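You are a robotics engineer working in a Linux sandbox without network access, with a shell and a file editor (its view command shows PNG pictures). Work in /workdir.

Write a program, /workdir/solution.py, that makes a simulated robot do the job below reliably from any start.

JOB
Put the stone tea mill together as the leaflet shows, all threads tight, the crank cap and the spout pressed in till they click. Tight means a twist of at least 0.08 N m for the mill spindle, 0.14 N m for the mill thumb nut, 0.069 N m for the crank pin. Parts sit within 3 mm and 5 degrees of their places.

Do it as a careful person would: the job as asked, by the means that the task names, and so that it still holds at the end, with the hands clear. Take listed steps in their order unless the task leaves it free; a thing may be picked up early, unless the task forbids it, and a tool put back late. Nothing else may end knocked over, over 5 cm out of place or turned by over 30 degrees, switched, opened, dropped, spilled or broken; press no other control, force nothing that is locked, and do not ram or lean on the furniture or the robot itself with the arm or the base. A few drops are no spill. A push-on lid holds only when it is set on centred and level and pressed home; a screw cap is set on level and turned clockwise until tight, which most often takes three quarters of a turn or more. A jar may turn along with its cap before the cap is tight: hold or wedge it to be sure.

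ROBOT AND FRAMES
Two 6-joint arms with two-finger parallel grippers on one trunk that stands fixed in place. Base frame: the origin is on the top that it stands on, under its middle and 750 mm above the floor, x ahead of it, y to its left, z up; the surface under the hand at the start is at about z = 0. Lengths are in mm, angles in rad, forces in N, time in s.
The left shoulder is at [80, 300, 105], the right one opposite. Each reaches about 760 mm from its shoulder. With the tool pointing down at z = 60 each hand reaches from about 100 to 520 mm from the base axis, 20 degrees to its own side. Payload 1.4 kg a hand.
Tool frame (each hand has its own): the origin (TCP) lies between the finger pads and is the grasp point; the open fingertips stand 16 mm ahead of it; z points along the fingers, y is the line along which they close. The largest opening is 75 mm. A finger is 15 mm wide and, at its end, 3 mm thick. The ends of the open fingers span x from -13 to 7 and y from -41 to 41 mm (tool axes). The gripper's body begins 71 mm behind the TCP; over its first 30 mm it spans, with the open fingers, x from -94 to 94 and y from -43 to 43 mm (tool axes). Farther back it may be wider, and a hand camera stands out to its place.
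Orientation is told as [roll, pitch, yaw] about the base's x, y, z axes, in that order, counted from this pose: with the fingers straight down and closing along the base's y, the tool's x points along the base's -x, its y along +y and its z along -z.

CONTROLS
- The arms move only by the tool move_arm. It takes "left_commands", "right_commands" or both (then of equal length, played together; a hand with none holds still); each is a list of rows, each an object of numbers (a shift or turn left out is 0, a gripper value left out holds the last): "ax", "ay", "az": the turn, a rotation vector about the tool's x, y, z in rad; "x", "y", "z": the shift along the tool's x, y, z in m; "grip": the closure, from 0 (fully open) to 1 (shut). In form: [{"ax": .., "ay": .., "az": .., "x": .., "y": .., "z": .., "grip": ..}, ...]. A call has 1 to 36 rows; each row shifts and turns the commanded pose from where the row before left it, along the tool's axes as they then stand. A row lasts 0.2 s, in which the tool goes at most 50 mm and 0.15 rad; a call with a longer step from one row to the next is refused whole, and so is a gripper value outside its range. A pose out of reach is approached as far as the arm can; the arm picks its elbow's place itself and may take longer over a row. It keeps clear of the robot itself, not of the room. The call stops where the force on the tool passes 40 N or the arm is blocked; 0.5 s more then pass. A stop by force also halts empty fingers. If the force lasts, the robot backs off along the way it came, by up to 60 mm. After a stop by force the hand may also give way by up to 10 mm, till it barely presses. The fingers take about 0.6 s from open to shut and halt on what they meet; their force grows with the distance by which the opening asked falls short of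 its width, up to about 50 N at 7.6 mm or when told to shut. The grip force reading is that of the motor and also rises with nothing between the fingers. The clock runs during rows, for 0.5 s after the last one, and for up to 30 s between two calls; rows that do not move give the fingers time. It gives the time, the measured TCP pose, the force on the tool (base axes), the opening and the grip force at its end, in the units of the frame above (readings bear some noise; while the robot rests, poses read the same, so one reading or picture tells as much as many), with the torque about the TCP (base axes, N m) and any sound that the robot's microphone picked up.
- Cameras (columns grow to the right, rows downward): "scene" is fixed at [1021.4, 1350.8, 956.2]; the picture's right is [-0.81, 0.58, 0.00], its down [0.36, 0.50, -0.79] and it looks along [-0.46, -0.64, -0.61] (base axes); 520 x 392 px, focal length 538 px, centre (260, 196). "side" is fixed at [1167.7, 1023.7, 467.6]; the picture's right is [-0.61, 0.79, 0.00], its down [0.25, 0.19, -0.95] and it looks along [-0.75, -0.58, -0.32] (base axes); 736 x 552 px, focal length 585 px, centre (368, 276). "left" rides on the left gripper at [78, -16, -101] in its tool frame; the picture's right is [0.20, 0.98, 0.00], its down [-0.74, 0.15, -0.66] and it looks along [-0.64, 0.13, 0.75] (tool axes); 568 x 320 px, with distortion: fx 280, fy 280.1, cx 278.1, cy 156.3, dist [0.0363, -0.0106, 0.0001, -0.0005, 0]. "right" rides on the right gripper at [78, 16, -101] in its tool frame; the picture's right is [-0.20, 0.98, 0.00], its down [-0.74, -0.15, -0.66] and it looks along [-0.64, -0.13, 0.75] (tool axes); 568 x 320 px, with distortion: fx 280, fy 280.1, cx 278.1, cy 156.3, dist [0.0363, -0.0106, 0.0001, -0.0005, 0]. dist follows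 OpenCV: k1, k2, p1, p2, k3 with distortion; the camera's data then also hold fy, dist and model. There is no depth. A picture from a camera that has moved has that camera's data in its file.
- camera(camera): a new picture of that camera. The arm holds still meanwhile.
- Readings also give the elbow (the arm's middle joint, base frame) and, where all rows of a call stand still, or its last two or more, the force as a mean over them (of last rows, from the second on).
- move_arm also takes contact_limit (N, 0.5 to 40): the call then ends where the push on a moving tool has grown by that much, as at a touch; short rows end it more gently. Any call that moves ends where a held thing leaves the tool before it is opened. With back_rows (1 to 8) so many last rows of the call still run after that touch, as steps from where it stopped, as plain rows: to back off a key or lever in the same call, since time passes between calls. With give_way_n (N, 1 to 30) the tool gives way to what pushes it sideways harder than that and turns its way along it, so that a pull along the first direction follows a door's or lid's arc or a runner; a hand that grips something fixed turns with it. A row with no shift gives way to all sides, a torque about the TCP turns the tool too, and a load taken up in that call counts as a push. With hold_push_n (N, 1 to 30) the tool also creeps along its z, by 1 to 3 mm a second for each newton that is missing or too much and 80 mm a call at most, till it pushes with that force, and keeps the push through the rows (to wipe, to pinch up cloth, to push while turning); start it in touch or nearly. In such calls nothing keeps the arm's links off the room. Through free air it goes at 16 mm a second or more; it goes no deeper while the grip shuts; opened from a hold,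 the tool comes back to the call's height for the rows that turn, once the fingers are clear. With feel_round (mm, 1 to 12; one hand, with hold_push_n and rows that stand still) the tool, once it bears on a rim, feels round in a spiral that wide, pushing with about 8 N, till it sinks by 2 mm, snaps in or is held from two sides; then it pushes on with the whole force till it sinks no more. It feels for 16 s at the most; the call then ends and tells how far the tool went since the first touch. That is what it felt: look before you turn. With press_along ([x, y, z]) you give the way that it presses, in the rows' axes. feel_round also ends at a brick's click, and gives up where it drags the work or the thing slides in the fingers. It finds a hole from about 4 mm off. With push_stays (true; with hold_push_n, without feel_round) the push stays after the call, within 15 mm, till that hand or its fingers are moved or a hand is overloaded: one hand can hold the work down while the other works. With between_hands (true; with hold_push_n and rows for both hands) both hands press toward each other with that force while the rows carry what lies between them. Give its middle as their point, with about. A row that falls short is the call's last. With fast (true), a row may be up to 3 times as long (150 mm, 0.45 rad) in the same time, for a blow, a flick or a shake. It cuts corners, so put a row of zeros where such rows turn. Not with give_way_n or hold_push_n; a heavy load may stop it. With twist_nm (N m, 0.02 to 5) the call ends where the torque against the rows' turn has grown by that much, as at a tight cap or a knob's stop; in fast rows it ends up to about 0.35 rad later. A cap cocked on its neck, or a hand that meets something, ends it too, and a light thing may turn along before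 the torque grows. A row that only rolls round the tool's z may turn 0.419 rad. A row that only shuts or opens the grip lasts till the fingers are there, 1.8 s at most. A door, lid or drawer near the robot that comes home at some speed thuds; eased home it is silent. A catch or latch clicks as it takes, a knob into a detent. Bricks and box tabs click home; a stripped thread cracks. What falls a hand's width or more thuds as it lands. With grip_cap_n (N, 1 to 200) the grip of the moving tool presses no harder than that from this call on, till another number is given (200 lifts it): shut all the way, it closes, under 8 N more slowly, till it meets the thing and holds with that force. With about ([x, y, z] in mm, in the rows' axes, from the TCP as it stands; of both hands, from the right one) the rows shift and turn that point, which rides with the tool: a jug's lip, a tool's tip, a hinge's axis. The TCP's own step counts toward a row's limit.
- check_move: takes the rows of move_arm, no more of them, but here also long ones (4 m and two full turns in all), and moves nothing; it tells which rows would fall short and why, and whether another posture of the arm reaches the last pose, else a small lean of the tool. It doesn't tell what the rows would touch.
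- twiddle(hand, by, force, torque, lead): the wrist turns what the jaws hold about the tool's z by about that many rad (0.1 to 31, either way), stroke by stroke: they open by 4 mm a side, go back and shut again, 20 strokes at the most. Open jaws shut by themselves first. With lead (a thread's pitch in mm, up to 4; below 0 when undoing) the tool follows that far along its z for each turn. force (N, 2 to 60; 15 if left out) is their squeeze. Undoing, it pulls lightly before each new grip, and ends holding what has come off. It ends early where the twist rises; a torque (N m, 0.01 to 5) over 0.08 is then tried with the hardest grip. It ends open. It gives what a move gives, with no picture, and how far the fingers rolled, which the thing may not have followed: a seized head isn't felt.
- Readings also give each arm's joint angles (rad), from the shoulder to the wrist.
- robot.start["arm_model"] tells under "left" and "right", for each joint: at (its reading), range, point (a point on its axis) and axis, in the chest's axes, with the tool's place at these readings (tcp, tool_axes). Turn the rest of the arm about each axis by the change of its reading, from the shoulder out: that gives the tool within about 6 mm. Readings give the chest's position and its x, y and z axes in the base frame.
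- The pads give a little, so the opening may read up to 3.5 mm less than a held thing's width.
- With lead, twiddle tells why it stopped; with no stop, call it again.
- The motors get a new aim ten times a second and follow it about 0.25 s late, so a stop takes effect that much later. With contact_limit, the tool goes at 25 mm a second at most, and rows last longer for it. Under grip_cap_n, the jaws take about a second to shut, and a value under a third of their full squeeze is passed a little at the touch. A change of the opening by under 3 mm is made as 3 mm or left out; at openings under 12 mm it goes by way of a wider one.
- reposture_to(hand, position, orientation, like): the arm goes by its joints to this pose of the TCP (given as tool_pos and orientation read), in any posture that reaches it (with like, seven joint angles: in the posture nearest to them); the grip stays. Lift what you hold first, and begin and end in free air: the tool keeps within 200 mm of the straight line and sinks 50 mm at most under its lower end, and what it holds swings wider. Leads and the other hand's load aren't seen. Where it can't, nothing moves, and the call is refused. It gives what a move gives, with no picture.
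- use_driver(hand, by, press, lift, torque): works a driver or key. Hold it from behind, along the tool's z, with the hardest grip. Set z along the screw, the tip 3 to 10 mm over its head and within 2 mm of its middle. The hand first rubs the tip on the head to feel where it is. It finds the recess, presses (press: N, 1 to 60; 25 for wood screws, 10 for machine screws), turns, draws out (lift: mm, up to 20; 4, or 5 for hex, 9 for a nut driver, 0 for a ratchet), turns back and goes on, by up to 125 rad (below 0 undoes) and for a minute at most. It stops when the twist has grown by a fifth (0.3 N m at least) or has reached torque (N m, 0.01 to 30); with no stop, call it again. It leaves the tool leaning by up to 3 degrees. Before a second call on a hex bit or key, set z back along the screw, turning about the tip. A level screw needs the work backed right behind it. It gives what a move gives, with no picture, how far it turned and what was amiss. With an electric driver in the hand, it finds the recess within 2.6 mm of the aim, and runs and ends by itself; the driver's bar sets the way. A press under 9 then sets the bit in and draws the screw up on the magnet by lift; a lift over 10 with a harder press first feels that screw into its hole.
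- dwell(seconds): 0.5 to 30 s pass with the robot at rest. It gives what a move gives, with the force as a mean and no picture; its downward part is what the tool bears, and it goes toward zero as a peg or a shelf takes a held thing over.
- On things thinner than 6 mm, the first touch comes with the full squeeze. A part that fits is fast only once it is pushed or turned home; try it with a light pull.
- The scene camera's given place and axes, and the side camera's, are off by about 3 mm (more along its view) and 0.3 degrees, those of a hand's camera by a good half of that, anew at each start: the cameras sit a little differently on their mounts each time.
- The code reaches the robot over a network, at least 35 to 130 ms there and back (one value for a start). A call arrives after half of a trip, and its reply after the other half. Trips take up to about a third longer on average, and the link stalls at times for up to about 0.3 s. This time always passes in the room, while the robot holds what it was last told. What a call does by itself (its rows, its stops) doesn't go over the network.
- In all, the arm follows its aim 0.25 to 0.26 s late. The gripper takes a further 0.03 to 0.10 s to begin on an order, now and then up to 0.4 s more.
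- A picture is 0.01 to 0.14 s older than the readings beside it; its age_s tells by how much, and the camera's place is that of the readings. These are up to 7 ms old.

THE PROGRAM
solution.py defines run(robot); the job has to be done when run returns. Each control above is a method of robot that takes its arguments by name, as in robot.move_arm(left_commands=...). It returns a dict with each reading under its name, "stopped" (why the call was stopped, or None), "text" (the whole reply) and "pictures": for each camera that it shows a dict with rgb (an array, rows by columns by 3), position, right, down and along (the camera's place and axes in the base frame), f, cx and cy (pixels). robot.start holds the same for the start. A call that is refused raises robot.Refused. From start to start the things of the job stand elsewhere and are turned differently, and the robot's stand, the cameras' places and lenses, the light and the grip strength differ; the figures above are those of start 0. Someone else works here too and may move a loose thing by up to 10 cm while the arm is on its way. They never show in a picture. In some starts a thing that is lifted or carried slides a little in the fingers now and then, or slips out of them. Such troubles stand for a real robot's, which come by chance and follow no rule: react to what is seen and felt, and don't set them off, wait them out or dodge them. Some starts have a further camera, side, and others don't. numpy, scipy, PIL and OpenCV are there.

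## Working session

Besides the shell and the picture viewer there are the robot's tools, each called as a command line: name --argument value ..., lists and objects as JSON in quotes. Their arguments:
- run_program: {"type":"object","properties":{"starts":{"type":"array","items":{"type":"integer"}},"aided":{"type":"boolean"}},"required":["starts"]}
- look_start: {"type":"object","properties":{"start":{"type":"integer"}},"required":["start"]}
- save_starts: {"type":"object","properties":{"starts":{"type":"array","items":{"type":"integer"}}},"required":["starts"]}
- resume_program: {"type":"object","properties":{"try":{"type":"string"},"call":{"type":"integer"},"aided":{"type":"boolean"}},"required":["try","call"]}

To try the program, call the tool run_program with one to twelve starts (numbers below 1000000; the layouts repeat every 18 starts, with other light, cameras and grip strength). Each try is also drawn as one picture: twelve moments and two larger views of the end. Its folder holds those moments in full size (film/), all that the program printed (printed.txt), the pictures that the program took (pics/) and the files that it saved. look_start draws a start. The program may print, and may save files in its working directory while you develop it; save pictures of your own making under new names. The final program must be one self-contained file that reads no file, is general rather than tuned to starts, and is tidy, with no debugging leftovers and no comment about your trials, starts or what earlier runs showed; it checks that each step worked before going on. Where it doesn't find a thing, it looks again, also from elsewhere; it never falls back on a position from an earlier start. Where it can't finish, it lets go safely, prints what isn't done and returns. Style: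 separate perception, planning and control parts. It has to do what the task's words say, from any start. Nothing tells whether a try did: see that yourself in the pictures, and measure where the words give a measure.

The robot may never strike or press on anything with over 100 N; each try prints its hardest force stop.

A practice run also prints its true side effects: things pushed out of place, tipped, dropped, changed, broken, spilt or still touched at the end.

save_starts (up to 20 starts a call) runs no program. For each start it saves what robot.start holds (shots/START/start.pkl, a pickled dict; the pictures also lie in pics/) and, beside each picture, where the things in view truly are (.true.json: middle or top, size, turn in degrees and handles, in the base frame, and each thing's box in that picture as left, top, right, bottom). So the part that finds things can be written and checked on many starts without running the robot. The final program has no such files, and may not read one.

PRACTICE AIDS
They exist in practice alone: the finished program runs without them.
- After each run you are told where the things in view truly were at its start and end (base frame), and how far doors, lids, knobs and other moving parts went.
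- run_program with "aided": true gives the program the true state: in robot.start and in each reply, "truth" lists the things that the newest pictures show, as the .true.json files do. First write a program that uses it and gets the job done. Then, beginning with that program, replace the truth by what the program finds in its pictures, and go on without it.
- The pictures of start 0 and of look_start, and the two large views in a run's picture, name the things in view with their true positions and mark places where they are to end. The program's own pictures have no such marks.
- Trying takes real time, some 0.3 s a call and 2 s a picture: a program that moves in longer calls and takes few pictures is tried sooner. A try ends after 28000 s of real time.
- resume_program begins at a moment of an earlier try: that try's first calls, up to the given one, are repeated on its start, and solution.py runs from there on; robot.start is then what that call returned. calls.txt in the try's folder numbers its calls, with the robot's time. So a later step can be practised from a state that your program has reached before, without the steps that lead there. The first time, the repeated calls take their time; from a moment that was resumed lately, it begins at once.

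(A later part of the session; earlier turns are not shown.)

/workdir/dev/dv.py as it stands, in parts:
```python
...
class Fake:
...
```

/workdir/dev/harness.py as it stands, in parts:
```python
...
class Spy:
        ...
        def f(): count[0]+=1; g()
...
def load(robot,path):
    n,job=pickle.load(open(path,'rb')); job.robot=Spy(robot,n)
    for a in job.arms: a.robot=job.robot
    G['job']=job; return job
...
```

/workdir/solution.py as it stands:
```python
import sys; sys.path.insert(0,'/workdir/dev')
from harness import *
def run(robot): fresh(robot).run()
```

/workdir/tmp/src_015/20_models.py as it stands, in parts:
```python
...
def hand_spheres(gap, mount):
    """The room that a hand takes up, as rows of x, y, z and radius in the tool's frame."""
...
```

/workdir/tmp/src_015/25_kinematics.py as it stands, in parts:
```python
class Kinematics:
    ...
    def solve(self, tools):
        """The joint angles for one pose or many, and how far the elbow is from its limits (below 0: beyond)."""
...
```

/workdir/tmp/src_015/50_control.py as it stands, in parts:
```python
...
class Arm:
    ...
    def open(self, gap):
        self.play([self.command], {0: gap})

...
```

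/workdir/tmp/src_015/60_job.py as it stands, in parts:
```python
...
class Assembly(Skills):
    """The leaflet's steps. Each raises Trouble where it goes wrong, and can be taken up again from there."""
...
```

```bash
cd /workdir && cat tmp/c2.py; ls tmp | tr '\n' ' '; echo; cat dev/harness.py; cat dev/dv.py
```

```text
import sys; sys.path.insert(0,'/workdir/dev')
from dv import *
data=pickle.load(open('tmp/checks.pkl','rb'))
jobs={s:Assembly(Fake(s%18)) for s in (0,1,12,7)}
M=np.diag([1,-1,1,1.])
pos=[];neg=[];why=[];sh=[]
for s,side,cmds,f in data:
    if side=='right': cmds=M@cmds@M
    if f is None: pos+=list(cmds[-14:])
    else:
        pos+=list(cmds[max(f[0]-8,0):f[0]]); neg.append(cmds[f[0]]); why.append('other' in f[1]); sh.append(f[2])
pos,neg=np.array(pos),np.array(neg); pickle.dump((pos,neg,np.array(why),np.array(sh)),open('tmp/posneg.pkl','wb'))
arm=jobs[0].arms[0]; H=hand_spheres(75,arm.mount)
print(len(pos),len(neg),np.percentile(sh,[10,50,90])); print(arm.kinematics.points)
groups={'camera':np.arange(len(H))<12,'body':(np.arange(len(H))>=12)&(H[:,3]>10),'fingers':H[:,3]<=0}
rows=[]
for g,sel in groups.items():
    P=(H[sel,:3]@pos[:,:3,:3].transpose(0,2,1)+pos[:,None,:3,3]).reshape(-1,3); ims=[]
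    for z0,z1 in ((0,30),(30,60),(60,90),(90,130),(130,180)):
        Q=P[(P[:,2]>z0)&(P[:,2]<z1)]; im=np.zeros((330,1000,3),np.uint8)
        u=(500-Q[:,1]).astype(int); v=(230-Q[:,0]).astype(int); ok=(u>=0)&(u<1000)&(v>=0)&(v<330); im[v[ok],u[ok]]=255
        for c in ((0,0),(60,300),(60,-300)):
            for r in (50,100): cv2.circle(im,(500-c[1],230-c[0]),r,(0,0,255),1)
        cv2.putText(im,f'{g} z{z0}-{z1}',(4,320),0,.7,(0,255,255),2); ims.append(cv2.resize(im,None,fx=.62,fy=.62,interpolation=cv2.INTER_AREA))
    rows.append(np.vstack(ims))
cv2.imwrite('tmp/a.png',np.hstack(rows))
room=jobs[0].planner.room(arm)
for n,T in (('pos',pos[::10]),('neg',neg)):
    r=room.judge(T,75)[0]; print(n,np.percentile(r,[0,1,10,50,90,99]))
004_start1.png 005_start1.png 005_start5.png 012_start0.png 012_start12.png a.png b.png c1.py c2.py cap.txt checks.pkl coloursS.pkl crops.jpg d1.py d2.py d3.py d4.py d5.py e1.py e2.py e3.py e4.py ed1.py ed2.py ed3.py f1.py fit2.py g1.py gap18.png gap19.png gap21.png gap22.png gap23.png gap24.png gap25.png gap26.png gap27.png gap30.png gap31.png gap32.png gaps.png k1.py leaf.png m1.py m2.py mill1.pkl mill2.pkl mock_start0 mock_start1 mock_start12 mock_start13 mock_start17 mock_start2 mock_start4 mock_start5 mock_start6 mon.txt o0.txt o1.txt o13.txt o17.txt o2.txt o4.txt o6.txt oth1.pkl p1.py p2.py p3.py p4.py p5.py p6.py peg1.pkl posneg.pkl q1.py q2.py q3.py q4.py r1.py r2.py r3.py scenes0.png scenes1.png src_014 src_015 sv.py sv18.jpg sv19.jpg sv21.jpg sv22.jpg sv23.jpg sv24.jpg sv25.jpg sv26.jpg sv27.jpg sv30.jpg sv31.jpg sv32.jpg t1.py t2.py t3.py t4.py x.py z1.py z2.py z3.py z4.py z5.py 
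"""dev harness: logging, overlays, state saving around lib.Job"""
from dv import *
import lib,traceback,copy
class Spy:
    def __init__(s,r,n=0): s.r=r; s.start=r.start; s.Refused=r.Refused; s.truth={}; s.n=n; s.t=r.start['t']; s.note(r.start)
    def note(s,rep):
        s.t=rep.get('t',s.t)
        for t in rep.get('truth') or []: s.truth[t['name']]=t
    def __getattr__(s,n):
        f=getattr(s.r,n)
        def call(**kw):
            s.n+=1; rep=f(**kw); s.note(rep)
            if n=='check_move' and 'fall short' in rep['text']: log('   CHECK',rep['text'][:300].replace('\n',' | '))
            return rep
        return call
LOG=None; G={}
def log(*a,show=False):
    global LOG
    if LOG is None: LOG=open('log.txt','a')
    print(*a,file=LOG,flush=True)
    if show: print(*a)
def caller(depth=2):
    names=[f.name for f in traceback.extract_stack()[:-depth] if f.filename.endswith('lib.py') and f.name not in('play','attempt','fit','run','work')]
    return '.'.join(names[-2:])
def f1(v,n=1): return '('+','.join('%.*f'%(n,x) for x in v)+')'
_attempt=Arm.attempt
def attempt(a,commands,gaps=None,**o):
    why=_attempt(a,commands,gaps,**o); r=a.reply; job=G['job']; lag=a.tool.reading[:3,3]-commands[-1][:3,3]
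    extra=[l for l in r['text'].split('\n') if not re.match(r'(t|left_[\w ]+|right_[\w ]+|chest \w+):|(left|right) joints allow',l) and l.strip() and not l.startswith('stops so far') and not l.startswith('stopped in')]
    rel=''
    st=G.get('step')
    if st and job.scene[st.name].known and job.scene[st.host].known:
        th=job.scene[st.name]; D=inverse(job.planner.seat(st))@th.pose
        if th.parent is a.tool and np.abs(D[:2,3]).max()<20: rel=' rel'+f1(D[:3,3])+f1(D[:2,2]/DEG)
    log('%4d %6.1f %s %-20s n%-2d p%s lag%s F%s Tz%.2f g%.1f/%.0f%s %s %s'%(a.robot.n,r['t'],a.side[0],caller(),len(commands),f1(a.pose[:3,3],0),f1(lag),f1(a.sense('ft_force'),0),a.sense('ft_torque')[2],a.gap,a.sense('gripper_force'),rel,why or '',' | '.join(extra)[:260]))
    return why
Arm.attempt=attempt
_observe=Scene.observe
def observe(sc,view,things,least=.4,near=False):
    if G.get('quiet'): return _observe(sc,view,things,least,near)
    P={t:t.pose for t in things}; C=view.camera.pose
    sh=_observe(sc,view,things,least,near); n=G['job'].robot.n
    if things and things[0].name=='fingers':
        if sh and min(sh.values())<.55: log('        fingers',short(sh))
        return sh
    moved=' '.join('%s%s'%(t.name.split()[-1],f1((t.pose-P[t])[:3,3])) for t in things if np.abs((t.pose-P[t])[:3,3]).max()>1.5)
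    if sh: log('%4d        look %-16s cam%s %s %s'%(n,caller(),f1((view.camera.pose-C)[:3,3]),short(sh),moved))
    return sh
Scene.observe=observe
_choose=Scene.choose
def choose(sc,view,things,guesses,least):
    P=things[0].pose; G['quiet']=True; count=[0]
    def counted(g):
        def f(): count[0]+=1; g()
        return f
    try: top=_choose(sc,view,things,[(h,counted(g)) for h,g in guesses],least)
    finally: G['quiet']=False
    D=things[0].pose
    log('%4d        need %s=%.2f guesses %d moved %s %.1fdeg'%(G['job'].robot.n,things[0].name.split()[-1],top,count[0],f1((D-P)[:3,3]),separation(P,D)[1]/DEG)); return top
Scene.choose=choose
_view=Arm.view
def view(a):
    v=_view(a); keep(v); return v
Arm.view=view
def keep(v):
    job=G['job']; G['view']=v
    if G.get('dump',True): os.makedirs('d',exist_ok=True); pickle.dump((job.scene,v.camera,v.hand,v.rgb,v.focal,v.centre,v.lens),open(f'd/{job.robot.n:04d}.pkl','wb'))
def draw(v,label):
    job=G['job']; os.makedirs('v',exist_ok=True)
    cv2.imwrite(f'v/{job.robot.n:04d}.jpg',overlay(job.scene,v,job.scene.in_view(v) or [job.mill][:job.mill.known],label=f'{job.robot.n} {label}'))
_look=Skills.look
def look(job,arm,*needed):
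    try: return _look(job,arm,*needed)
    finally: draw(G['view'],caller(1))
Skills.look=look
_scan=Finder.scan
def scan(F,v):
    if not v.hand: keep(v)
    t0=time.process_time(); G['quiet']=True
    try: _scan(F,v)
    finally: G['quiet']=False
    log('%4d        scan %s cpu%.1f'%(G['job'].robot.n,' '.join('%s%s%s'%(t.name.split()[-1],'-?!'[0 if t.lost else t.trust],'' if t.lost or t.parent else '%.2f(%.0f,%.0f)'%(F.scores.get(t,0),*t.pose[:2,3])) for t in F.scene.things.values() if not(t.parent and t.trust==2)),time.process_time()-t0))
    draw(v,'scan')
Finder.scan=scan
_doubt=Skills.doubt
def doubt(job,t): log('        DOUBT',t.name); _doubt(job,t)
Skills.doubt=doubt
_recover=Assembly.recover
def recover(job,st,e):
    log('TROUBLE',st.name,'|',str(e)[:110],'| call',job.robot.n,'in',caller_of(e),show=True); save(job,f't{job.robot.n}')
    try: _recover(job,st,e)
    except Trouble as e2: log('   in recover:',e2,show=True); raise
Assembly.recover=recover
def caller_of(e): return '.'.join(f.name for f in traceback.extract_tb(e.__traceback__) if f.filename.endswith('lib.py') and f.name not in('fit','work','play'))
_fit=Assembly.fit
def fit(job,st):
    again=False; G['step']=st; log('=====',STEPS.index(st),st.name); r=_fit(job,st)
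    if not r and not again: report(job,st); save(job,f's{STEPS.index(st)}')
    return r
Assembly.fit=fit
for _n in('transfer','swing','strokes'):
    def wrapped(P,*st,f=getattr(Planner,_n),n=_n):
        t0=time.process_time(); r=f(P,*st)
        log('        plan',n,{'transfer':lambda:'%s cost %.1f stop %s'%(r.arm.side,r.cost,r.stop is not None and f1(r.stop[:2,3],0)),'swing':lambda:'%.0f deg'%(r/DEG),'strokes':lambda:r[0].side+f1(np.array(r[1:])/DEG,0)}[n](),'cpu%.1f'%(time.process_time()-t0)); return r
    setattr(Planner,_n,wrapped)
def start_number(): return int(re.search(r'start(\d+)',os.getcwd()).group(1))
def save(job,name):
    r=job.robot; job.robot=None; reps=[a.reply for a in job.arms]
    for a in job.arms: a.robot=None; a.reply={k:v for k,v in a.reply.items() if k!='pictures'}
    pickle.dump((r.n,job),open(f'{name}.state','wb'))
    job.robot=r
    for a,rep in zip(job.arms,reps): a.robot=r; a.reply=rep
    log('SAVED',name,'call',r.n,'t',r.t)
def load(robot,path):
    n,job=pickle.load(open(path,'rb')); job.robot=Spy(robot,n)
    for a in job.arms: a.robot=job.robot
    G['job']=job; return job
def fresh(robot):
    job=G['job']=Assembly(Spy(robot)); return job
def report(job,st):
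    th=job.scene[st.name]; D=inverse(job.mill.pose)@th.pose
    log('DONE %s call %d t %.0f in mill %s yaw %.0f'%(st.name,job.robot.n,job.robot.t,f1(D[:3,3]),yaw_of(D)/DEG))
def begin(job):
    for arm in job.arms: arm.play(straight(arm.command,rest_pose(arm)))
    job.survey(list(job.scene.things.values())); log('SURVEY t',job.robot.t,show=True)
def ghosts(job):
    init=Room.__init__
    def more(room,scene,*a,**k):
        init(room,scene,*a,**k); M=job.mill.pose
        for n,p in(('runner stone',(0,0,100)),('crank',(0,0,100)),('copper hopper',(0,0,131)),('hopper lid',(0,0,174)),('crank grip',(-80.6,0,136)),('crank cap',(-80.6,0,180))):
            t=scene[n]; T=M@shift(*p); room.solids.append((t.shape,inverse(T),carry(T,t.middle),t.size))
    Room.__init__=more
_travel=Skills.travel
def travel(job,arm,goal,gap=None,then=None):
    try: return _travel(job,arm,goal,gap,then)
    except Trouble as e:
        if 'clear way' in str(e):
            room=job.planner.room(arm); g=max(gap or 0,arm.gap); job.noway=goal
            log('  NO WAY',arm.side,f1(arm.pose[:3,3],0),'->',f1(goal[:3,3],0),room.judge(np.array([arm.pose,goal]),g,True),'routes',len(list(room.route(goal,g))))
        raise
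Skills.travel=travel
"""dev helpers around lib"""
import sys,pickle,glob,json,time,re,os
from lib import *
np.set_printoptions(precision=2,suppress=True,linewidth=170)
def nat(s): return [int(t) if t.isdigit() else t for t in re.split(r'(\d+)',s)]
HEIGHT={'mill base':110,'peg board':20,'mill spindle':59.3,'brass sleeve':40,'runner stone':46,'mill thumb nut':17,'crank pin':65,'crank grip':44,'crank cap':16,'copper hopper':50,'hopper lid':33,'powder bowl':34,'powder sieve':18,'bamboo spout':18,'paper cup':146,'other paper cup':146,'leaflet':265}
def true_pose(t):
    T=upright(*t['centre'],np.radians(t['yaw']))@shift(z=-HEIGHT[t['name']]/2)
    return T@shift({'mill base':-40,'runner stone':22.5}.get(t['name'],0))
def shot_truth(k):
    T={}
    for f in glob.glob(f'/workdir/shots/{k}/pics/*.true.json'):
        for t in json.load(open(f))['things']:
            if t['name']=='paper cup' and 'paper cup' in T and T['paper cup']['centre']!=t['centre']: T['other paper cup']=t
            else: T[t['name']]=t
    if 'leaflet' not in T and k in LEAF: T['leaflet']=dict(name='leaflet',centre=[*LEAF[k][:2],133],yaw=LEAF[k][2])
    return T
LEAF={0:(-59,641,89),3:(-22,643,89),4:(-96,640,90),5:(-107,679,89),6:(-106,712,89),7:(704,-436,-91),9:(-96,640,90),14:(42,628,94)}
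def seed(scene,truth,sig=1.0,noise=0,rng=None):
    for n,t in truth.items():
        if n in SHAPES and n not in PEGS:
            T=true_pose(t); T[2,3]=0
            if noise: T[:2,3]+=rng.normal(0,noise,2)
            scene[n].put(None,T,spread(max(sig,noise),.3,.002,.015 if n in('mill base','peg board','runner stone','bamboo spout','leaflet') else 0)); scene[n].trust=2
    for n,p in PEGS.items(): scene[n].put(scene['peg board'],shift(*p),spread(.4,.1,.005,0))
def overlay(scene,view,things=None,scale=2,label='',gamma=.8,crop=None):
    things=[t for t in scene.things.values() if t.known] if things is None else things
    im=cv2.resize((255*(view.rgb[:,:,::-1]/255.)**gamma).astype(np.uint8),None,fx=scale,fy=scale,interpolation=cv2.INTER_CUBIC)
    for t,e in scene.edges(view,things).items():
        if len(e)==0: continue
        m,c=e.measure(view,.45)
        for u,ok in zip(e.pixels,(c>0)&(np.abs(m)<.9)):
            cv2.circle(im,tuple(np.round(((u+.5)*scale-.5)*16).astype(int).tolist()),13,(0,255,0) if ok else (0,0,255),-1,cv2.LINE_AA,4)
    if crop: im=im[int(crop[1]*scale):int(crop[3]*scale),int(crop[0]*scale):int(crop[2]*scale)].copy()
    cv2.putText(im,label,(4,16),0,.5,(0,255,255),1); return im
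def tile(ims,cols):
    h=max(i.shape[0] for i in ims);w=max(i.shape[1] for i in ims)
    ims=[cv2.copyMakeBorder(i,0,h-i.shape[0],0,w-i.shape[1],0) for i in ims]
    while len(ims)%cols: ims.append(np.zeros_like(ims[0]))
    return np.vstack([np.hstack(ims[i:i+cols]) for i in range(0,len(ims),cols)])
class Fake:
    def __init__(s,k): s.start=pickle.load(open(f'/workdir/shots/{k}/start.pkl','rb'))
    def camera(s,camera): return {'pictures':{camera:s.pic}}
def short(sh): return ' '.join('%s=%.2f'%(t.name.split()[-1],v) for t,v in sh.items())
def dpose(A,B):
    D=inverse(A)@B; return np.r_[D[:3,3],turn_vector(D[:3,:3])/DEG]
def reshape(t):
    n=Thing(Filter(),t.name,SHAPES.get(t.name.rstrip(' 0123456789'),t.shape)); t.shape,t.corners,t.middle,t.size=n.shape,n.corners,n.middle,n.size
def upgrade(sc):
    for n in SHAPES:
        if n not in sc.things:
            sc.things[n]=Thing(sc.estimate,n,SHAPES[n])
            if n=='crank': sc[n].put(sc['runner stone'],np.eye(4),np.zeros(6))
    for t in sc.things.values(): reshape(t)
def dump(run,n):
    sc,cam,hand,rgb,focal,centre,lens=pickle.load(open(f'/workdir/runs/{run}/d/{n:04d}.pkl','rb'))
    return sc,View(dict(rgb=rgb,f=focal[0],fy=focal[1],cx=centre[0]+.5,cy=centre[1]+.5,dist=lens),cam,hand)
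def replay(s):
    """survey of run 013: job, truth and a generator of views"""
    st,rec,truth=pickle.load(open(f'/workdir/runs/013_start{s}/survey.pkl','rb'))
    r=Fake(s%18); r.start=st; job=Assembly(r)
    def views():
        for side,rep,p in rec:
            if side=='scene':
                cam=Frame(job.scene.estimate); cam.put(None,picture_pose(p),spread(3,5,.005,.005)); yield side,View(p,cam)
            else:
                a=job.arms[side=='right']; a.reply=rep; r.pic=p; yield side,a.view()
    return job,truth,views()
SURVEYS=(18,19,21,22,23,24,25,26,27,30,31,32)
```

```bash
cd /workdir && ls runs | tr '\n' ' '; ls runs/016_start*/ | head -40; cat dev/mock.py | head -120
```

```text
002_start1 003_start1 004_start1 005_start1 005_start5 006_start1 007_start0 008_start0 009_start0 010_start0 011_start0 011_start1 011_start7 012_start0 012_start12 012_start13 012_start7 013_start18 013_start19 013_start21 013_start22 013_start23 013_start24 013_start25 013_start26 013_start27 013_start30 013_start31 013_start32 014_start36 014_start37 014_start38 014_start39 014_start40 014_start41 014_start42 014_start43 014_start44 014_start45 014_start46 014_start47 015_start48 015_start49 015_start50 015_start51 015_start52 015_start53 015_start54 015_start55 015_start56 015_start57 015_start58 015_start59 016_start0 016_start1 016_start12 016_start7 runs/016_start0/:
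calls.txt
checks.pkl
film
film.png
log.txt
pics
printed.txt
solution.py

runs/016_start1/:
calls.txt
checks.pkl
film
film.png
log.txt
pics
printed.txt
solution.py

runs/016_start12/:
calls.txt
checks.pkl
film
film.png
log.txt
pics
printed.txt
solution.py

runs/016_start7/:
calls.txt
checks.pkl
film
film.png
log.txt
pics
printed.txt
solution.py
"""crude offline stand-in for the robot: perfect following, rendered models, rule-based contacts"""
from dv import *
BY={s.name:s for s in STEPS}
object.__setattr__(BY['runner stone'],'weight',0.)
class Mock:
    class Refused(Exception): pass
    def __init__(s,k,seed_=0,events=None):
        s.rng=np.random.default_rng(seed_); s.st=pickle.load(open(f'/workdir/shots/{k}/start.pkl','rb')); s.t=0.; s.n=0; s.events=events or (lambda m:None)
        s.sc=Scene(); TR=shot_truth(k); TR.setdefault('other paper cup',dict(name='paper cup',centre=[210,690,73],yaw=0)); seed(s.sc,TR); s.P={t.name:t.pose for t in s.sc.known if t.name!='crank'}
        s.on={n:'peg board' for n in PEGS}; s.left={}; s.done=set(); s.heard=''
        s.start=s.st; s.A={d:Arm(s,d,s.sc) for d in('left','right')}; s.rays={}
        for a in s.A.values():
            e=s.sc.estimate; e.mean[a.tool.joints]=s.rng.normal(0,1,12)*np.r_[[.02]*6,[.01]*3,0,0,0]; e.mean[a.tool.stand]=s.rng.normal(0,1,6)*spread(3,3,.004,.004)
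            a.g=75.; a.held=None; a.tz=0; a.cmd=a.command; a.mnt=a.mount@nudge(s.rng.normal(0,1,6)*spread(1,1,.003,.003))
        s.start=dict(s.st); s.start['pictures']={n:s.picture(n) for n in s.st['pictures']}
    def bodies(s): return [(SHAPES[n],P) for n,P in s.P.items()]+[(SHAPES['crank'],s.P['runner stone'])]
    def pose(s,n): return s.P['runner stone' if n=='crank' else n]
    def picture(s,name):
        p=dict(s.st['pictures'][name]); B=s.bodies()
        if name not in s.rays:
            v=View(p,None); s.rays[name]=v.rays(np.mgrid[:v.size[1],:v.size[0]][::-1].reshape(2,-1).T)
        if name in s.A:
            a=s.A[name]; C=a.pose@a.mnt; R=a.tool.reading@a.mount; B=B+[(finger_shape(a.g),a.pose)]
            p.update(position=R[:3,3],right=R[:3,0],down=R[:3,1],along=R[:3,2])
        else: C=picture_pose(p)
        col=cast(B,C[:3,3],s.rays[name]@C[:3,:3].T)[1].reshape(p['rgb'].shape)
        p['rgb']=(cv2.GaussianBlur(col,(0,0),.6)+s.rng.normal(0,2,col.shape)).clip(0,255).astype(np.uint8); return p
    def reply(s,stopped=None,**k):
        r=dict(t=s.t,stopped=stopped,text=s.heard,**k); s.heard=''
        for d,a in s.A.items():
            T=a.tool.reading
            r.update({f'{d}_tool_pos':T[:3,3].copy(),f'{d}_orientation':Rotation.from_matrix(T[:3,:3]@DOWN).as_euler('xyz'),f'{d}_finger_gap':a.g,f'{d}_ft_torque':[0,0,a.tz],f'{d}_ft_force':[0,0,0],f'{d}_gripper_force':0})
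        return r
    def camera(s,camera): s.n+=1; s.t+=.1; return s.reply(pictures={camera:s.picture(camera)})
    def check_move(s,**k): s.n+=1; return s.reply()
    def move(s,n,T):
        D=T@inverse(s.P[n]); s.P[n]=T
        for m,h in s.on.items():
            if h==n or h=='crank' and n=='runner stone': s.move(m,D@s.P[m])
    def seat(s,n): st=BY[n]; return s.pose(st.host)@shift(*st.seat)
    def floor(s,n,T):
        """height at which part n stops at this place, and its support"""
        if n in BY:
            st=BY[n]; S=s.seat(n); d=np.linalg.norm((T-S)[:2,3]); was=s.P[n][2,3]-S[2,3]
            if d<2.0+2*(n==SPOUT) or d<8 and 0<=was+1<st.mouth: return S[2,3]+(s.left.get(n,st.rest)),st.host
            if d<st.width/2+3 and was>0: return S[2,3]+st.mouth,None
        if n in PEGS and np.linalg.norm((T-s.P['peg board']@shift(*PEGS[n]))[:2,3])<4: return 10,'peg board'
        return 0,None
    def drop(s,a):
        n,a.held=a.held,None; z,h=s.floor(n,s.P[n]); xy=s.P[n][:2,3]; yaw=yaw_of(s.P[n])
        if h and h!='peg board':
            xy=s.seat(n)[:2,3]
            if n==SPOUT: yaw=yaw_of(s.seat(n))
        if h: s.on[n]=h
        elif z>0: xy=xy+s.rng.normal(0,1,2)*30+(150,0); z=0
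        s.move(n,upright(*xy,z,yaw))
    def move_arm(s,**k):
        s.n+=1; d='left' if 'left_commands' in k else 'right'; a=s.A[d]; rows=k[d+'_commands']; s.t+=.6; s.events(s)
        assert 1<=len(rows)<=36
        for r in rows:
            v=np.array([r.get(c,0) for c in('x','y','z','ax','ay','az')])*np.r_[[1000]*3,1,1,1]; f=3 if k.get('fast') else 1
            assert np.linalg.norm(v[:3])<=50*f and np.linalg.norm(v[3:])<=.15*f,('step too long',v)
            a.cmd=a.cmd@nudge(v); s.t+=.2; q,m=a.kinematics.solve(a.cmd)
            if min(m,a.kinematics.margin(q))<-.3: s.heard='out of reach'; a.cmd=a.tool.reading; return s.reply()
            a.tool.read(a.cmd); T=a.pose; a.tz=.04
            if a.held:
                n=a.held; N=T@a.rel; st=BY.get(n); z,h=s.floor(n,N)
                if st and st.finish=='screw' and h==st.host and N[2,3]<z+3 and a.seated:
                    s.left[n]=s.left.get(n,st.rest)+wrap(yaw_of(N)-yaw_of(s.P[n]))/2/np.pi*3; N=upright(*s.seat(n)[:2,3],s.seat(n)[2,3]+max(s.left[n],0),yaw_of(N)); s.move(n,N); a.rel=inverse(T)@N
                    if s.left[n]<=0:
                        s.left[n]=0; a.tz=.25; s.done.add(n)
                        if 'twist_nm' in k: a.cmd=a.tool.reading; return s.reply('the torque grew')
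                elif st and st.snug and (getattr(a,'jam',None) is not None and N[2,3]<a.jamz or h==st.host and N[2,3]<z):
                    if getattr(a,'jam',None) is None: a.jam=shift(z=z-N[2,3])@a.cmd; a.jamz=z
                    a.tool.read(a.jam); s.move(n,a.pose@a.rel)
                    if a.jamz-N[2,3]>25 and n not in s.done: s.done.add(n); s.left[n]=0; s.heard='heard: snap'
                else:
                    a.jam=None
                    if N[2,3]<z: up=shift(z=z-N[2,3]); a.tool.read(up@a.cmd); N=up@N
                    s.move(n,N)
            elif a.g<5:
                tip=carry(T,TIP); l=carry(inverse(s.P['mill base']),tip)
                if l[2]<17 and 100<l[0]<165 and 60<abs(l[1])<86: s.move('mill base',s.P['mill base']@shift(-60)@upright(yaw=-np.sign(l[1])*(86-abs(l[1]))/210)@shift(60))
                for n,top,r_ in(('crank cap',16,10),(SPOUT,12,40)):
                    P=s.P[n]; near=np.linalg.norm((P[:3,3]-tip)[:2])<r_ or getattr(a,'poking',None)==n
                    if near and tip[2]<P[2,3]+top:
                        if getattr(a,'poking',None)!=n: a.poking=n; a.poke=a.cmd
                        a.tool.read(a.poke)
                        if P[2,3]+top-tip[2]>20 and n not in s.done and s.on.get(n)==BY[n].host: s.done.add(n); s.left[n]=0; s.move(n,shift(z=-2)@P); s.heard='heard: click'
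                    elif getattr(a,'poking',None)==n: a.poking=None
            if 'grip' in r:
                g=75*(1-r['grip'])
                if a.held and g>a.g: s.drop(a)
                if not a.held:
                    a.g,g0=g,a.g
                    for n,P in s.P.items():
                        if n in BY and g<BY[n].width<g0+2:
                            l=carry(inverse(P),carry(T,PAD)); st=BY[n]
                            if (abs(l[1])<8 and abs(l[0])<(33 if n==SPOUT else 8)) and abs(l[2]-st.tip-11)<10:
                                a.held=n; a.g=st.width-1; a.seated=s.on.pop(n,None)==st.host
                                y=T[:3,1]; a.rel=inverse(T)@shift(*(y*((carry(T,PAD)-P[:3,3])@y)*(1,1,0)*(not a.seated)))@P
        return s.reply()
    def verdict(s):
        out=[]
        for st in STEPS:
            D=inverse(s.seat(st.name))@s.P[st.name]
            if np.linalg.norm(D[:3,3])>3 or st.finish in('screw','press') and st.name not in s.done: out.append(st.name)
        return out,round(wrap(yaw_of(s.P['runner stone'])-yaw_of(s.P['mill base']))/DEG,1),round(s.t)
```

```bash
cd /workdir && cat tmp/c1.py | head -50; cat runs/016_start0/solution.py | head -70; python3 - <<'P'
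import sys; sys.path.insert(0,'/workdir/dev')
from dv import *
pos,neg,why,sh=pickle.load(open('tmp/posneg.pkl','rb'))
job=Assembly(Fake(0)); arm=job.arms[0]
print(why.mean())
print(arm.kinematics.points, arm.kinematics.shoulder, arm.kinematics.links, arm.kinematics.low, arm.kinematics.high)
data=pickle.load(open('tmp/checks.pkl','rb'))
from collections import Counter
print(Counter(f[1] for s,side,c,f in data if f).most_common(10))
P
```

```text
import sys; sys.path.insert(0,'/workdir/dev')
from dv import *
from collections import Counter
data=[]; C=Counter()
for s in (0,1,12,7):
    side,other,out=pickle.load(open(f'runs/016_start{s}/checks.pkl','rb'))
    for cmds,text in out:
        m=re.search(r'row (\d+): ([^;]*); short by ([\d.]+)',text)
        C[(m.group(2),int(m.group(1))>len(cmds)-10) if m else text[:50]]+=1
        data.append((s,side,cmds,(int(m.group(1))-1,m.group(2),float(m.group(3))) if m else None))
for k,v in C.most_common(): print(v,k)
pickle.dump(data,open('tmp/checks.pkl','wb'))
print([t for _,t in out if 'short' in t][:4])
import sys; sys.path.insert(0,'/workdir/dev')
from harness import *
def run(robot):
    job=fresh(robot); k=start_number(); rng=np.random.default_rng(k)
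    for arm in job.arms: arm.play(straight(arm.command,rest_pose(arm)))
    arm=job.arms[k%2]; room=job.planner.room(arm); K=arm.kinematics; out=[]; t0=time.time()
    while time.time()-t0<780 and len(out)<1500:
        place=np.r_[rng.uniform(-20,280),rng.uniform(-480,480),rng.choice([rng.uniform(14,45),rng.uniform(14,160)])]
        x,y=place[:2]-K.base
        T=upright(*place,np.arctan2(y,x)+rng.uniform(-110,110)*DEG)@pose(turn((0,-rng.uniform(-35,55)*DEG,0))@DOWN)
        H=hand_spheres(75,arm.mount); P=carry(T,H[:,:3])
        if (P[:,2]-H[:,3]).min()<2: continue
        top=rng.choice([60,100]); back=rng.choice([0,1.])
        line=np.array([shift(z=h*(1-back))@T@shift(z=-h*back) for h in np.linspace(top,0,11)])
        q,m=K.solve(line)
        if min(m.min(),K.margin(q).min())<.06: continue
        r=room.judge(shift(z=0)@line,75)[0]
        d=[np.linalg.norm(P[:,:2]-c,axis=1).min() for c in ((0,0),(60,300),(60,-300))]
        if min(d)>150 or r[0]<5: continue
        stops=next(room.route(line[0],75),None) if rng.random()<2 else None
        if stops is None: continue
        cmds=arm.joint_path(stops); cmds=[cmds[i] for i in np.unique(np.linspace(0,len(cmds)-1,24).round().astype(int))]+list(line[1:])
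        try: text=robot.check_move(**{arm.side+'_commands':arm._rows(cmds)})['text']
        except robot.Refused as e: text='refused '+str(e)
        out.append((np.array(cmds),text))
        if len(out)%50==0: pickle.dump((arm.side,job.arms[1-k%2].tool.reading,out),open('checks.pkl','wb'))
    pickle.dump((arm.side,job.arms[1-k%2].tool.reading,out),open('checks.pkl','wb')); print(len(out),sum('short' in t for _,t in out))
0.03307692307692308
[[ 60.1 299.8  64.1]
 [ 80.1 299.6 105. ]
 [192.6 298.9 343.9]
 [444.2 297.2 361.1]
 [482.5 296.9 286.5]
 [442.5 297.  251.8]] (20.00089823026493+105.00000000000001j) [112.5 +238.9j  251.61 +17.2j    0.06 -73.98j] [-2.58 -1.54  0.03 -1.54  0.03 -2.06] [3.02 2.06 3.05 1.54 3.11 2.06]
[("the arm would meet the robot's body", 1257), ('the arm would meet the other arm', 43)]
```

```bash
cd /workdir && cat > tmp/c3.py <<'P'
import sys; sys.path.insert(0,'/workdir/dev')
from dv import *
from scipy.optimize import minimize
pos,neg,why,sh=pickle.load(open('tmp/posneg.pkl','rb'))
job=Assembly(Fake(0)); arm=job.arms[0]; K=arm.kinematics
H=hand_spheres(75,arm.mount)
grp=np.where(np.arange(len(H))<12,0,np.where(H[:,3]>10,1,2))
def pts(T): return (H[:,:3]@T[:,:3,:3].transpose(0,2,1)+T[:,None,:3,3]).astype(np.float32)
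def cyl(P,c,r,h):
    o=np.hypot(P[...,0]-c[0],P[...,1]-c[1])-r; v=P[...,2]-h
    return np.where((o>0)&(v>0),np.hypot(o,v),np.maximum(o,v))
def bx(P,x0,x1,y0,y1,h):
    return np.maximum.reduce([x0-P[...,0],P[...,0]-x1,y0-P[...,1],P[...,1]-y1,P[...,2]-h])
def model(p,P,E):
    d=[np.minimum(*[bx(P,60-p[0],60+p[0],c-p[1],c+p[1],p[2]) for c in(300,-300)]),
       np.minimum(*[cyl(P,(60,c),p[3],p[4]) for c in(300,-300)]),
       np.minimum(*[cyl(P,(60,c),p[5],p[6]) for c in(300,-300)]),
       cyl(P,(0,0),p[7],p[8]),
       np.hypot(P[...,0]-(12-.3*P[...,2]),P[...,1])-p[9]]
    a,b=E[:,None,0],E[:,None,1]; t=np.clip(((P-a)*(b-a)).sum(-1)/((b-a)**2).sum(-1),0,1)
    d.append(np.linalg.norm(P-a-t[...,None]*(b-a),axis=-1)-p[10])
    extra=np.array([p[11],p[12],0])[grp]
    return np.stack([(x-H[:,3]-extra).min(1) for x in d],1)
def ends(T):
    q=K.solve(T)[0]; sw=(q-K.level)*K.signs
    j=np.stack([K.shoulder+0*sw[:,0],K.shoulder+K.links[0]*np.exp(-1j*sw[:,1])],1)
    return np.stack([K.base[0]+j.real*np.cos(sw[:,:1]),K.base[1]+j.real*np.sin(sw[:,:1]),j.imag],-1).astype(np.float32)
p0=np.array([75,112,55,75,90,62,170,52,60,36,40,0,0.])
Pp,Ep,Pn,En=pts(pos),ends(pos),pts(neg),ends(neg)
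r=np.concatenate([model(p0,Pp[i:i+5000],Ep[i:i+5000]).min(1) for i in range(0,len(pos),5000)])
sel=np.flatnonzero(r<30); print(len(sel)); sel=np.random.default_rng(0).choice(sel,min(len(sel),3500),False); Pp,Ep=Pp[sel],Ep[sel]
def loss(p):
    a,b=model(p,Pp,Ep).min(1),model(p,Pn,En).min(1)
    return np.log1p(np.maximum(3-a,0)/4).mean()+np.log1p(np.maximum(b+1,0)/4).mean()
p=p0.copy(); best=loss(p)
for stepsize in (12,8,5,3,2):
    for rep in range(2):
        for i in range(len(p)):
            for s in (1,-1):
                while True:
                    q=p.copy(); q[i]+=s*stepsize; l=loss(q)
                    if l<best-1e-4: p,best=q,l
                    else: break
    print(stepsize,best,p,flush=True)
a,b=model(p,Pp,Ep),model(p,Pn,En)
print('pos',np.percentile(a.min(1),[0,1,5,10,50])); print('neg',np.percentile(b.min(1),[1,10,50,90,95,99]))
for k in range(6):
    m=b.argmin(1)==k
    if m.any(): print(k,m.sum(),np.percentile(b[m,k],[5,25,50,75,95]), 'pos<0',(a[:,k]<0).sum())
bad=np.flatnonzero(b.min(1)>10)
for i in bad[:40]: print(neg[i][:3,3],neg[i][:3,2],b[i].round(0),why[i])
P
time OMP_NUM_THREADS=1 python3 tmp/c3.py
```

```text
27007
12 0.2259644387458365 [ 39. 112.  67.  63. 126.  50. 146.  52.  72.  36.  40.   0.   0.]
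8 0.2135747907240366 [ 39. 112.  67.  63. 134.  50. 154.  44.  96.  36.  40.   0.   0.]
5 0.2021103541038354 [ 39. 112.  62.  63. 134.  45. 159.  44.  96.  36.  40.   0.   5.]
3 0.199950279457148 [ 42. 112.  62.  63. 137.  42. 159.  44.  96.  36.  40.   0.   5.]
2 0.19591173567879658 [ 42. 114.  62.  63. 137.  44. 161.  44.  96.  36.  42.  -2.   5.]
pos [-15.06  -7.86  -2.46   0.29  15.64]
neg [-17.19 -12.02  -5.91  -0.2    2.39  28.05]
0 409 [-10.33  -7.24  -5.25  -3.14  -0.15] pos<0 106
1 268 [-14.3   -8.53  -5.4   -2.63   2.32] pos<0 78
2 65 [-17.49 -12.02  -6.8   -3.47   4.54] pos<0 15
3 239 [-13.47  -9.76  -7.23  -3.03   4.39] pos<0 76
4 126 [-13.55  -7.87  -4.4   -1.02  33.66] pos<0 39
5 193 [-15.05 -11.59  -8.87  -5.17  -0.  ] pos<0 38
[   0.68 -163.11  202.6 ] [ 0.23 -0.39 -0.89] [116.  87.  86. 122.  57. 178.] True
[ 48.68  87.41 127.7 ] [ 0.6  -0.1  -0.79] [ 60.  93. 105.  30.  10.  95.] False
[  32.17 -154.57  132.28] [ 0.26 -0.23 -0.94] [ 57.  46.  47.  92.  44. 178.] True
[  34.85 -184.19  151.72] [-0.   -0.55 -0.84] [ 77.  45.  58.  87.  28. 199.] True
[ -12.79 -140.19  119.09] [ 0.05 -0.14 -0.99] [ 49.  50.  42.  59.  52. 177.] True
[ -17.84 -152.83  214.58] [-0.57 -0.27 -0.78] [133.  98.  98. 126.  41. 176.] True
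[  83.45 -196.76  199.79] [ 0.52 -0.63 -0.58] [118.  53.  40.  96.  52. 229.] True
[ 56.43 -50.91  38.47] [-0.38  0.05 -0.92] [ 53. 114. 133.  10.  14. 188.] False
[ 125.21 -183.16  215.54] [ 0.54 -0.39 -0.75] [141.  73.  66. 147.  80. 178.] True
[  80.59 -148.49  179.93] [ 0.16 -0.34 -0.93] [104.  74.  80. 138.  36. 137.] True
[  35.07 -155.19  182.59] [-0.29 -0.37 -0.88] [107.  62.  69. 115.  75. 151.] True
[  77.72 -169.18  246.58] [ 0.16 -0.56 -0.81] [172. 111. 103. 175.  53. 140.] True
[142.69  95.57  96.73] [ 0.52 -0.   -0.86] [39. 79. 97. 14. 22. 85.] False
[  54.47 -124.27   94.85] [ 0.   -0.06 -1.  ] [ 40.  33.  38.  74.  36. 102.] True
[  84.03 -205.01  261.02] [ 0.2  -0.83 -0.51] [168. 117.  97. 137.  66. 239.] True
[  37.65 -136.09  109.36] [ 0.02 -0.12 -0.99] [ 38.  42.  41.  94.  12. 113.] True
[  43.15 -147.01   84.71] [-0.02 -0.15 -0.99] [ 23.  15.  20.  70.  37. 125.] True
[   8.87 -174.65   94.25] [-0.29 -0.27 -0.92] [ 19.  16.  24.  81.  72. 189.] True
[  86.47 -160.03   78.48] [-0.02 -0.16 -0.99] [ 17.  10.  13.  78.  82. 124.] True
[  75.61 -177.74  230.61] [ 0.11 -0.57 -0.82] [156.  96.  88. 162.  60. 148.] True
[  65.42 -194.96   98.21] [-0.15 -0.39 -0.91] [ 23.  15.  16.  84.  96. 179.] True
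[ 108.24 -176.75  181.51] [ 0.49 -0.37 -0.79] [107.  44.  51. 121.  64. 191.] True
[-16.71 156.33  66.45] [-0. -0. -1.] [27. 37. 43. 31. 20. 39.] False
real	1m3.404s
user	1m2.412s
sys	0m0.928s
```

```bash
cd /workdir && for r in runs/014_start* runs/015_start*; do grep -n -B4 "TROUBLE.*\(slipped\|left the tool\)" $r/log.txt | grep -v "need\|look \|--" | cut -c1-200 | sed "s|^|$(basename $r) |"; done
```

```text
015_start49 664- 580  978.2 r pick.lift            n5  p(373,-458,44) lag(5.7,3.8,-1.6) F(-0,0,-2) Tz0.01 g19.0/21  
015_start49 665- 581  979.2 r lift.go              n2  p(374,-459,72) lag(6.0,3.0,-1.2) F(0,1,-1) Tz-0.03 g19.0/22  
015_start49 667- 584  982.4 r set_on.travel        n22 p(414,-293,171) lag(162.5,-192.3,-61.8) F(1,-1,0) Tz-0.03 g0.0/9 stopped in row 9 (right hand): the held thing left the tool; the commanded pose is now the m
015_start49 668:TROUBLE hopper lid | the right arm stopped in row 9 (right hand): the held thing left the tool; the commanded pose is now the measu | call 584 in bring.set_on.travel
015_start53 815- 708 1130.6 r lift.go              n2  p(112,-65,57) lag(0.2,-0.3,2.0) F(0,0,-1) Tz-0.02 g21.3/30  
015_start53 818- 711 1133.6 r set_on.travel        n17 p(182,-120,114) lag(-112.6,46.4,8.0) F(1,2,-0) Tz0.00 g0.0/40 stopped in row 8 (right hand): the held thing left the tool; the commanded pose is now the meas
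015_start53 819:TROUBLE bamboo spout | the right arm stopped in row 8 (right hand): the held thing left the tool; the commanded pose is now the measu | call 711 in bring.set_on.travel
015_start53 841- 730 1171.0 r lift.go              n2  p(139,-77,59) lag(-1.8,-0.6,-1.7) F(0,-1,-0) Tz-0.01 g21.3/30  
015_start53 844- 733 1174.0 r set_on.travel        n18 p(199,-145,116) lag(-96.5,17.1,8.2) F(-0,0,0) Tz0.00 g0.0/12 stopped in row 8 (right hand): the held thing left the tool; the commanded pose is now the measu
015_start53 845:TROUBLE bamboo spout | the right arm stopped in row 8 (right hand): the held thing left the tool; the commanded pose is now the measu | call 733 in bring.set_on.travel
015_start56 59-  80  229.6 r lift.go              n2  p(257,117,70) lag(-0.5,-0.3,-9.3) F(0,-1,0) Tz0.07 g12.9/50  
015_start56 62-  83  232.5 r set_on.travel        n16 p(270,12,171) lag(21.3,103.5,8.8) F(1,1,0) Tz-0.01 g0.0/38 stopped in row 8 (right hand): the held thing left the tool; the commanded pose is now the measured
015_start56 63:TROUBLE mill spindle | the right arm stopped in row 8 (right hand): the held thing left the tool; the commanded pose is now the measu | call 83 in bring.set_on.travel
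015_start56 843- 755 1317.5 r reach_for.go         n1  p(17,138,34) lag(-0.2,-5.9,-1.1) F(-0,-4,-1) Tz0.03 g74.9/0  
015_start56 844- 756 1318.9 r pick.close           n1  p(17,139,34) lag(-0.4,-4.3,-0.4) F(2,3,3) Tz0.02 g57.0/29  
015_start56 845- 757 1320.5 r pick.lift            n5  p(15,137,44) lag(-2.0,-6.9,-7.2) F(-0,-3,-2) Tz0.02 g56.6/29  
015_start56 846- 758 1323.2 r lift.go              n2  p(17,141,79) lag(-1.5,-4.7,-3.0) F(0,-1,0) Tz-0.01 g6.1/0 stopped in row 2 (right hand): the held thing left the tool; the commanded pose is now the measured
015_start56 847:TROUBLE powder bowl | the right arm stopped in row 2 (right hand): the held thing left the tool; the commanded pose is now the measu | call 758 in bring.pick.lift.go
015_start57 186- 176  342.8 l settle.slide         n1  p(410,719,50) lag(0.2,-0.1,4.8) F(2,0,4) Tz0.03 g66.7/0  
015_start57 187- 177  343.6 l settle.slide         n1  p(410,719,50) lag(1.0,1.5,4.7) F(2,1,3) Tz-0.01 g66.7/0  
015_start57 188- 178  345.1 l pick.close           n1  p(409,719,49) lag(-0.4,1.4,4.4) F(1,1,1) Tz0.02 g42.2/58  
015_start57 189- 179  347.8 l pick.lift            n10 p(418,731,87) lag(-2.5,-4.2,-12.4) F(-1,-2,-2) Tz0.02 g9.6/0 stopped in row 10 (left hand): the held thing left the tool; the commanded pose is now the measu
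015_start57 190:TROUBLE runner stone | the left arm stopped in row 10 (left hand): the held thing left the tool; the commanded pose is now the measur | call 179 in bring.pick.lift
015_start59 176- 161  296.5 l pick.lift            n11 p(363,806,66) lag(-12.2,-16.1,-39.4) F(-0,1,-6) Tz-0.04 g43.5/59  
015_start59 177- 162  297.5 l lift.go              n2  p(363,809,91) lag(-10.3,-13.2,-38.1) F(-3,-5,-8) Tz0.02 g43.5/58  
015_start59 179- 165  299.6 l set_on.travel        n17 p(368,819,282) lag(80.7,281.9,46.7) F(-1,-1,-1) Tz-0.06 g0.0/39 stopped in row 6 (left hand): the held thing left the tool; the commanded pose is now the mea
015_start59 180:TROUBLE runner stone | the left arm stopped in row 6 (left hand): the held thing left the tool; the commanded pose is now the measure | call 165 in bring.set_on.travel
015_start59 254- 228  385.5 l reach_for.go         n1  p(400,319,28) lag(0.4,1.5,1.6) F(-1,-0,1) Tz-0.03 g50.3/0  
015_start59 255- 229  387.3 l pick.close           n1  p(401,318,28) lag(1.2,0.9,1.6) F(2,-0,2) Tz-0.01 g25.1/34  
015_start59 256- 230  389.0 l pick.lift            n5  p(398,318,37) lag(-1.1,0.4,-5.1) F(0,-0,-1) Tz-0.01 g25.1/34  
015_start59 257- 231  390.3 l lift.go              n2  p(402,319,61) lag(0.2,1.3,-2.5) F(2,-0,1) Tz0.00 g9.0/0 stopped in row 2 (left hand): the held thing left the tool; the commanded pose is now the measured on
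015_start59 258:TROUBLE mill thumb nut | the left arm stopped in row 2 (left hand): the held thing left the tool; the commanded pose is now the measure | call 231 in bring.pick.lift.go
```

```bash
cd /workdir && cat dev/ed.py && cat tmp/m1.py && cat tmp/p6.py | head -40
```

```text
"""tiny editing helpers"""
class File:
    def __init__(s,p): s.p='/workdir/'+p; s.t=open(s.p).read()
    def rep(s,a,b,n=1):
        assert s.t.count(a)>=1,('missing',a[:70]); assert n==0 or s.t.count(a)==n,('count',s.t.count(a),a[:70]); s.t=s.t.replace(a,b); return s
    def between(s,a,b,new):
        i=s.t.index(a); j=s.t.index(b,i+len(a)) if b else len(s.t); s.t=s.t[:i]+new+s.t[j:]; return s
    def save(s): open(s.p,'w').write(s.t)
import sys; sys.path.insert(0,'/workdir/dev')
from harness import *
from mock import Mock
k=int(sys.argv[1]); d=f'/workdir/tmp/mock_start{k}'; os.system(f'rm -rf {d}'); os.makedirs(d); os.chdir(d); G['dump']=False
m=Mock(k); job=fresh(m); t0=time.time()
job.run(); print(m.verdict(),time.time()-t0)
import sys; sys.path.insert(0,'/workdir/dev')
from harness import *
job=Job(Fake(4)); seed(job.scene,shot_truth(4))
sc=job.scene; P=job.planner
for st in STEPS[:-1]:
    th=sc[st.name]; host=sc[st.host]; th.put(host,inverse(host.pose)@P.seat(st),np.zeros(6))
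for n in ('peg board','paper cup'): sc[n].nominal=None
st=STEPS[-1]; th=sc[st.name]; a=job.arms[0]
ways=list(itertools.product((17,22,27),(0,np.pi),np.arange(-51,52,3)))
holds=np.array([upright(x,yaw=y)@hold(1.5,l*DEG) for x,y,l in ways])
print('rows r_spout, cols off-radial'); offs=list(range(0,131,10)); print('     '+''.join('%11d'%o for o in offs))
for r in range(240,461,20):
    line='%4d '%r
    for o in offs:
        S=upright(60,300,0,50*DEG)@upright(r,0,0,o*DEG)
        job.mill.put(None,S@shift(-81.3),np.zeros(6)); room=P.room(a,th)
        c=room.cost(job.mill.pose@shift(81.3,0,63.3)@holds,32,((0,0),(8,0),(24,0)))
        i=c.argmin()
        line+='%11s'%('%.1f x%d%s%d'%(c[i],ways[i][0],'sS'[ways[i][1]>0],ways[i][2]) if np.isfinite(c[i]) else '-')
    print(line)
for k in range(18):
    M=true_pose(shot_truth(k)['mill base']); p=carry(M,(81.3,0,0))[:2]; b=np.array([60,300*np.sign(p[1])]); v=p-b
    pb=inverse(M)@true_pose(shot_truth(k)['peg board']); sp=inverse(M)@true_pose(shot_truth(k)['bamboo spout'])
    print(k,M[:2,3].round(),'yaw %.0f r %.0f off %.0f'%(yaw_of(M)/DEG,np.hypot(*v),wrap(yaw_of(M)-np.arctan2(v[1],v[0]))/DEG),'peg',pb[:2,3].round(),'%.0f'%(yaw_of(pb)/DEG),'spout',sp[:2,3].round(),'%.0f'%(yaw_of(sp)/DEG))
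```

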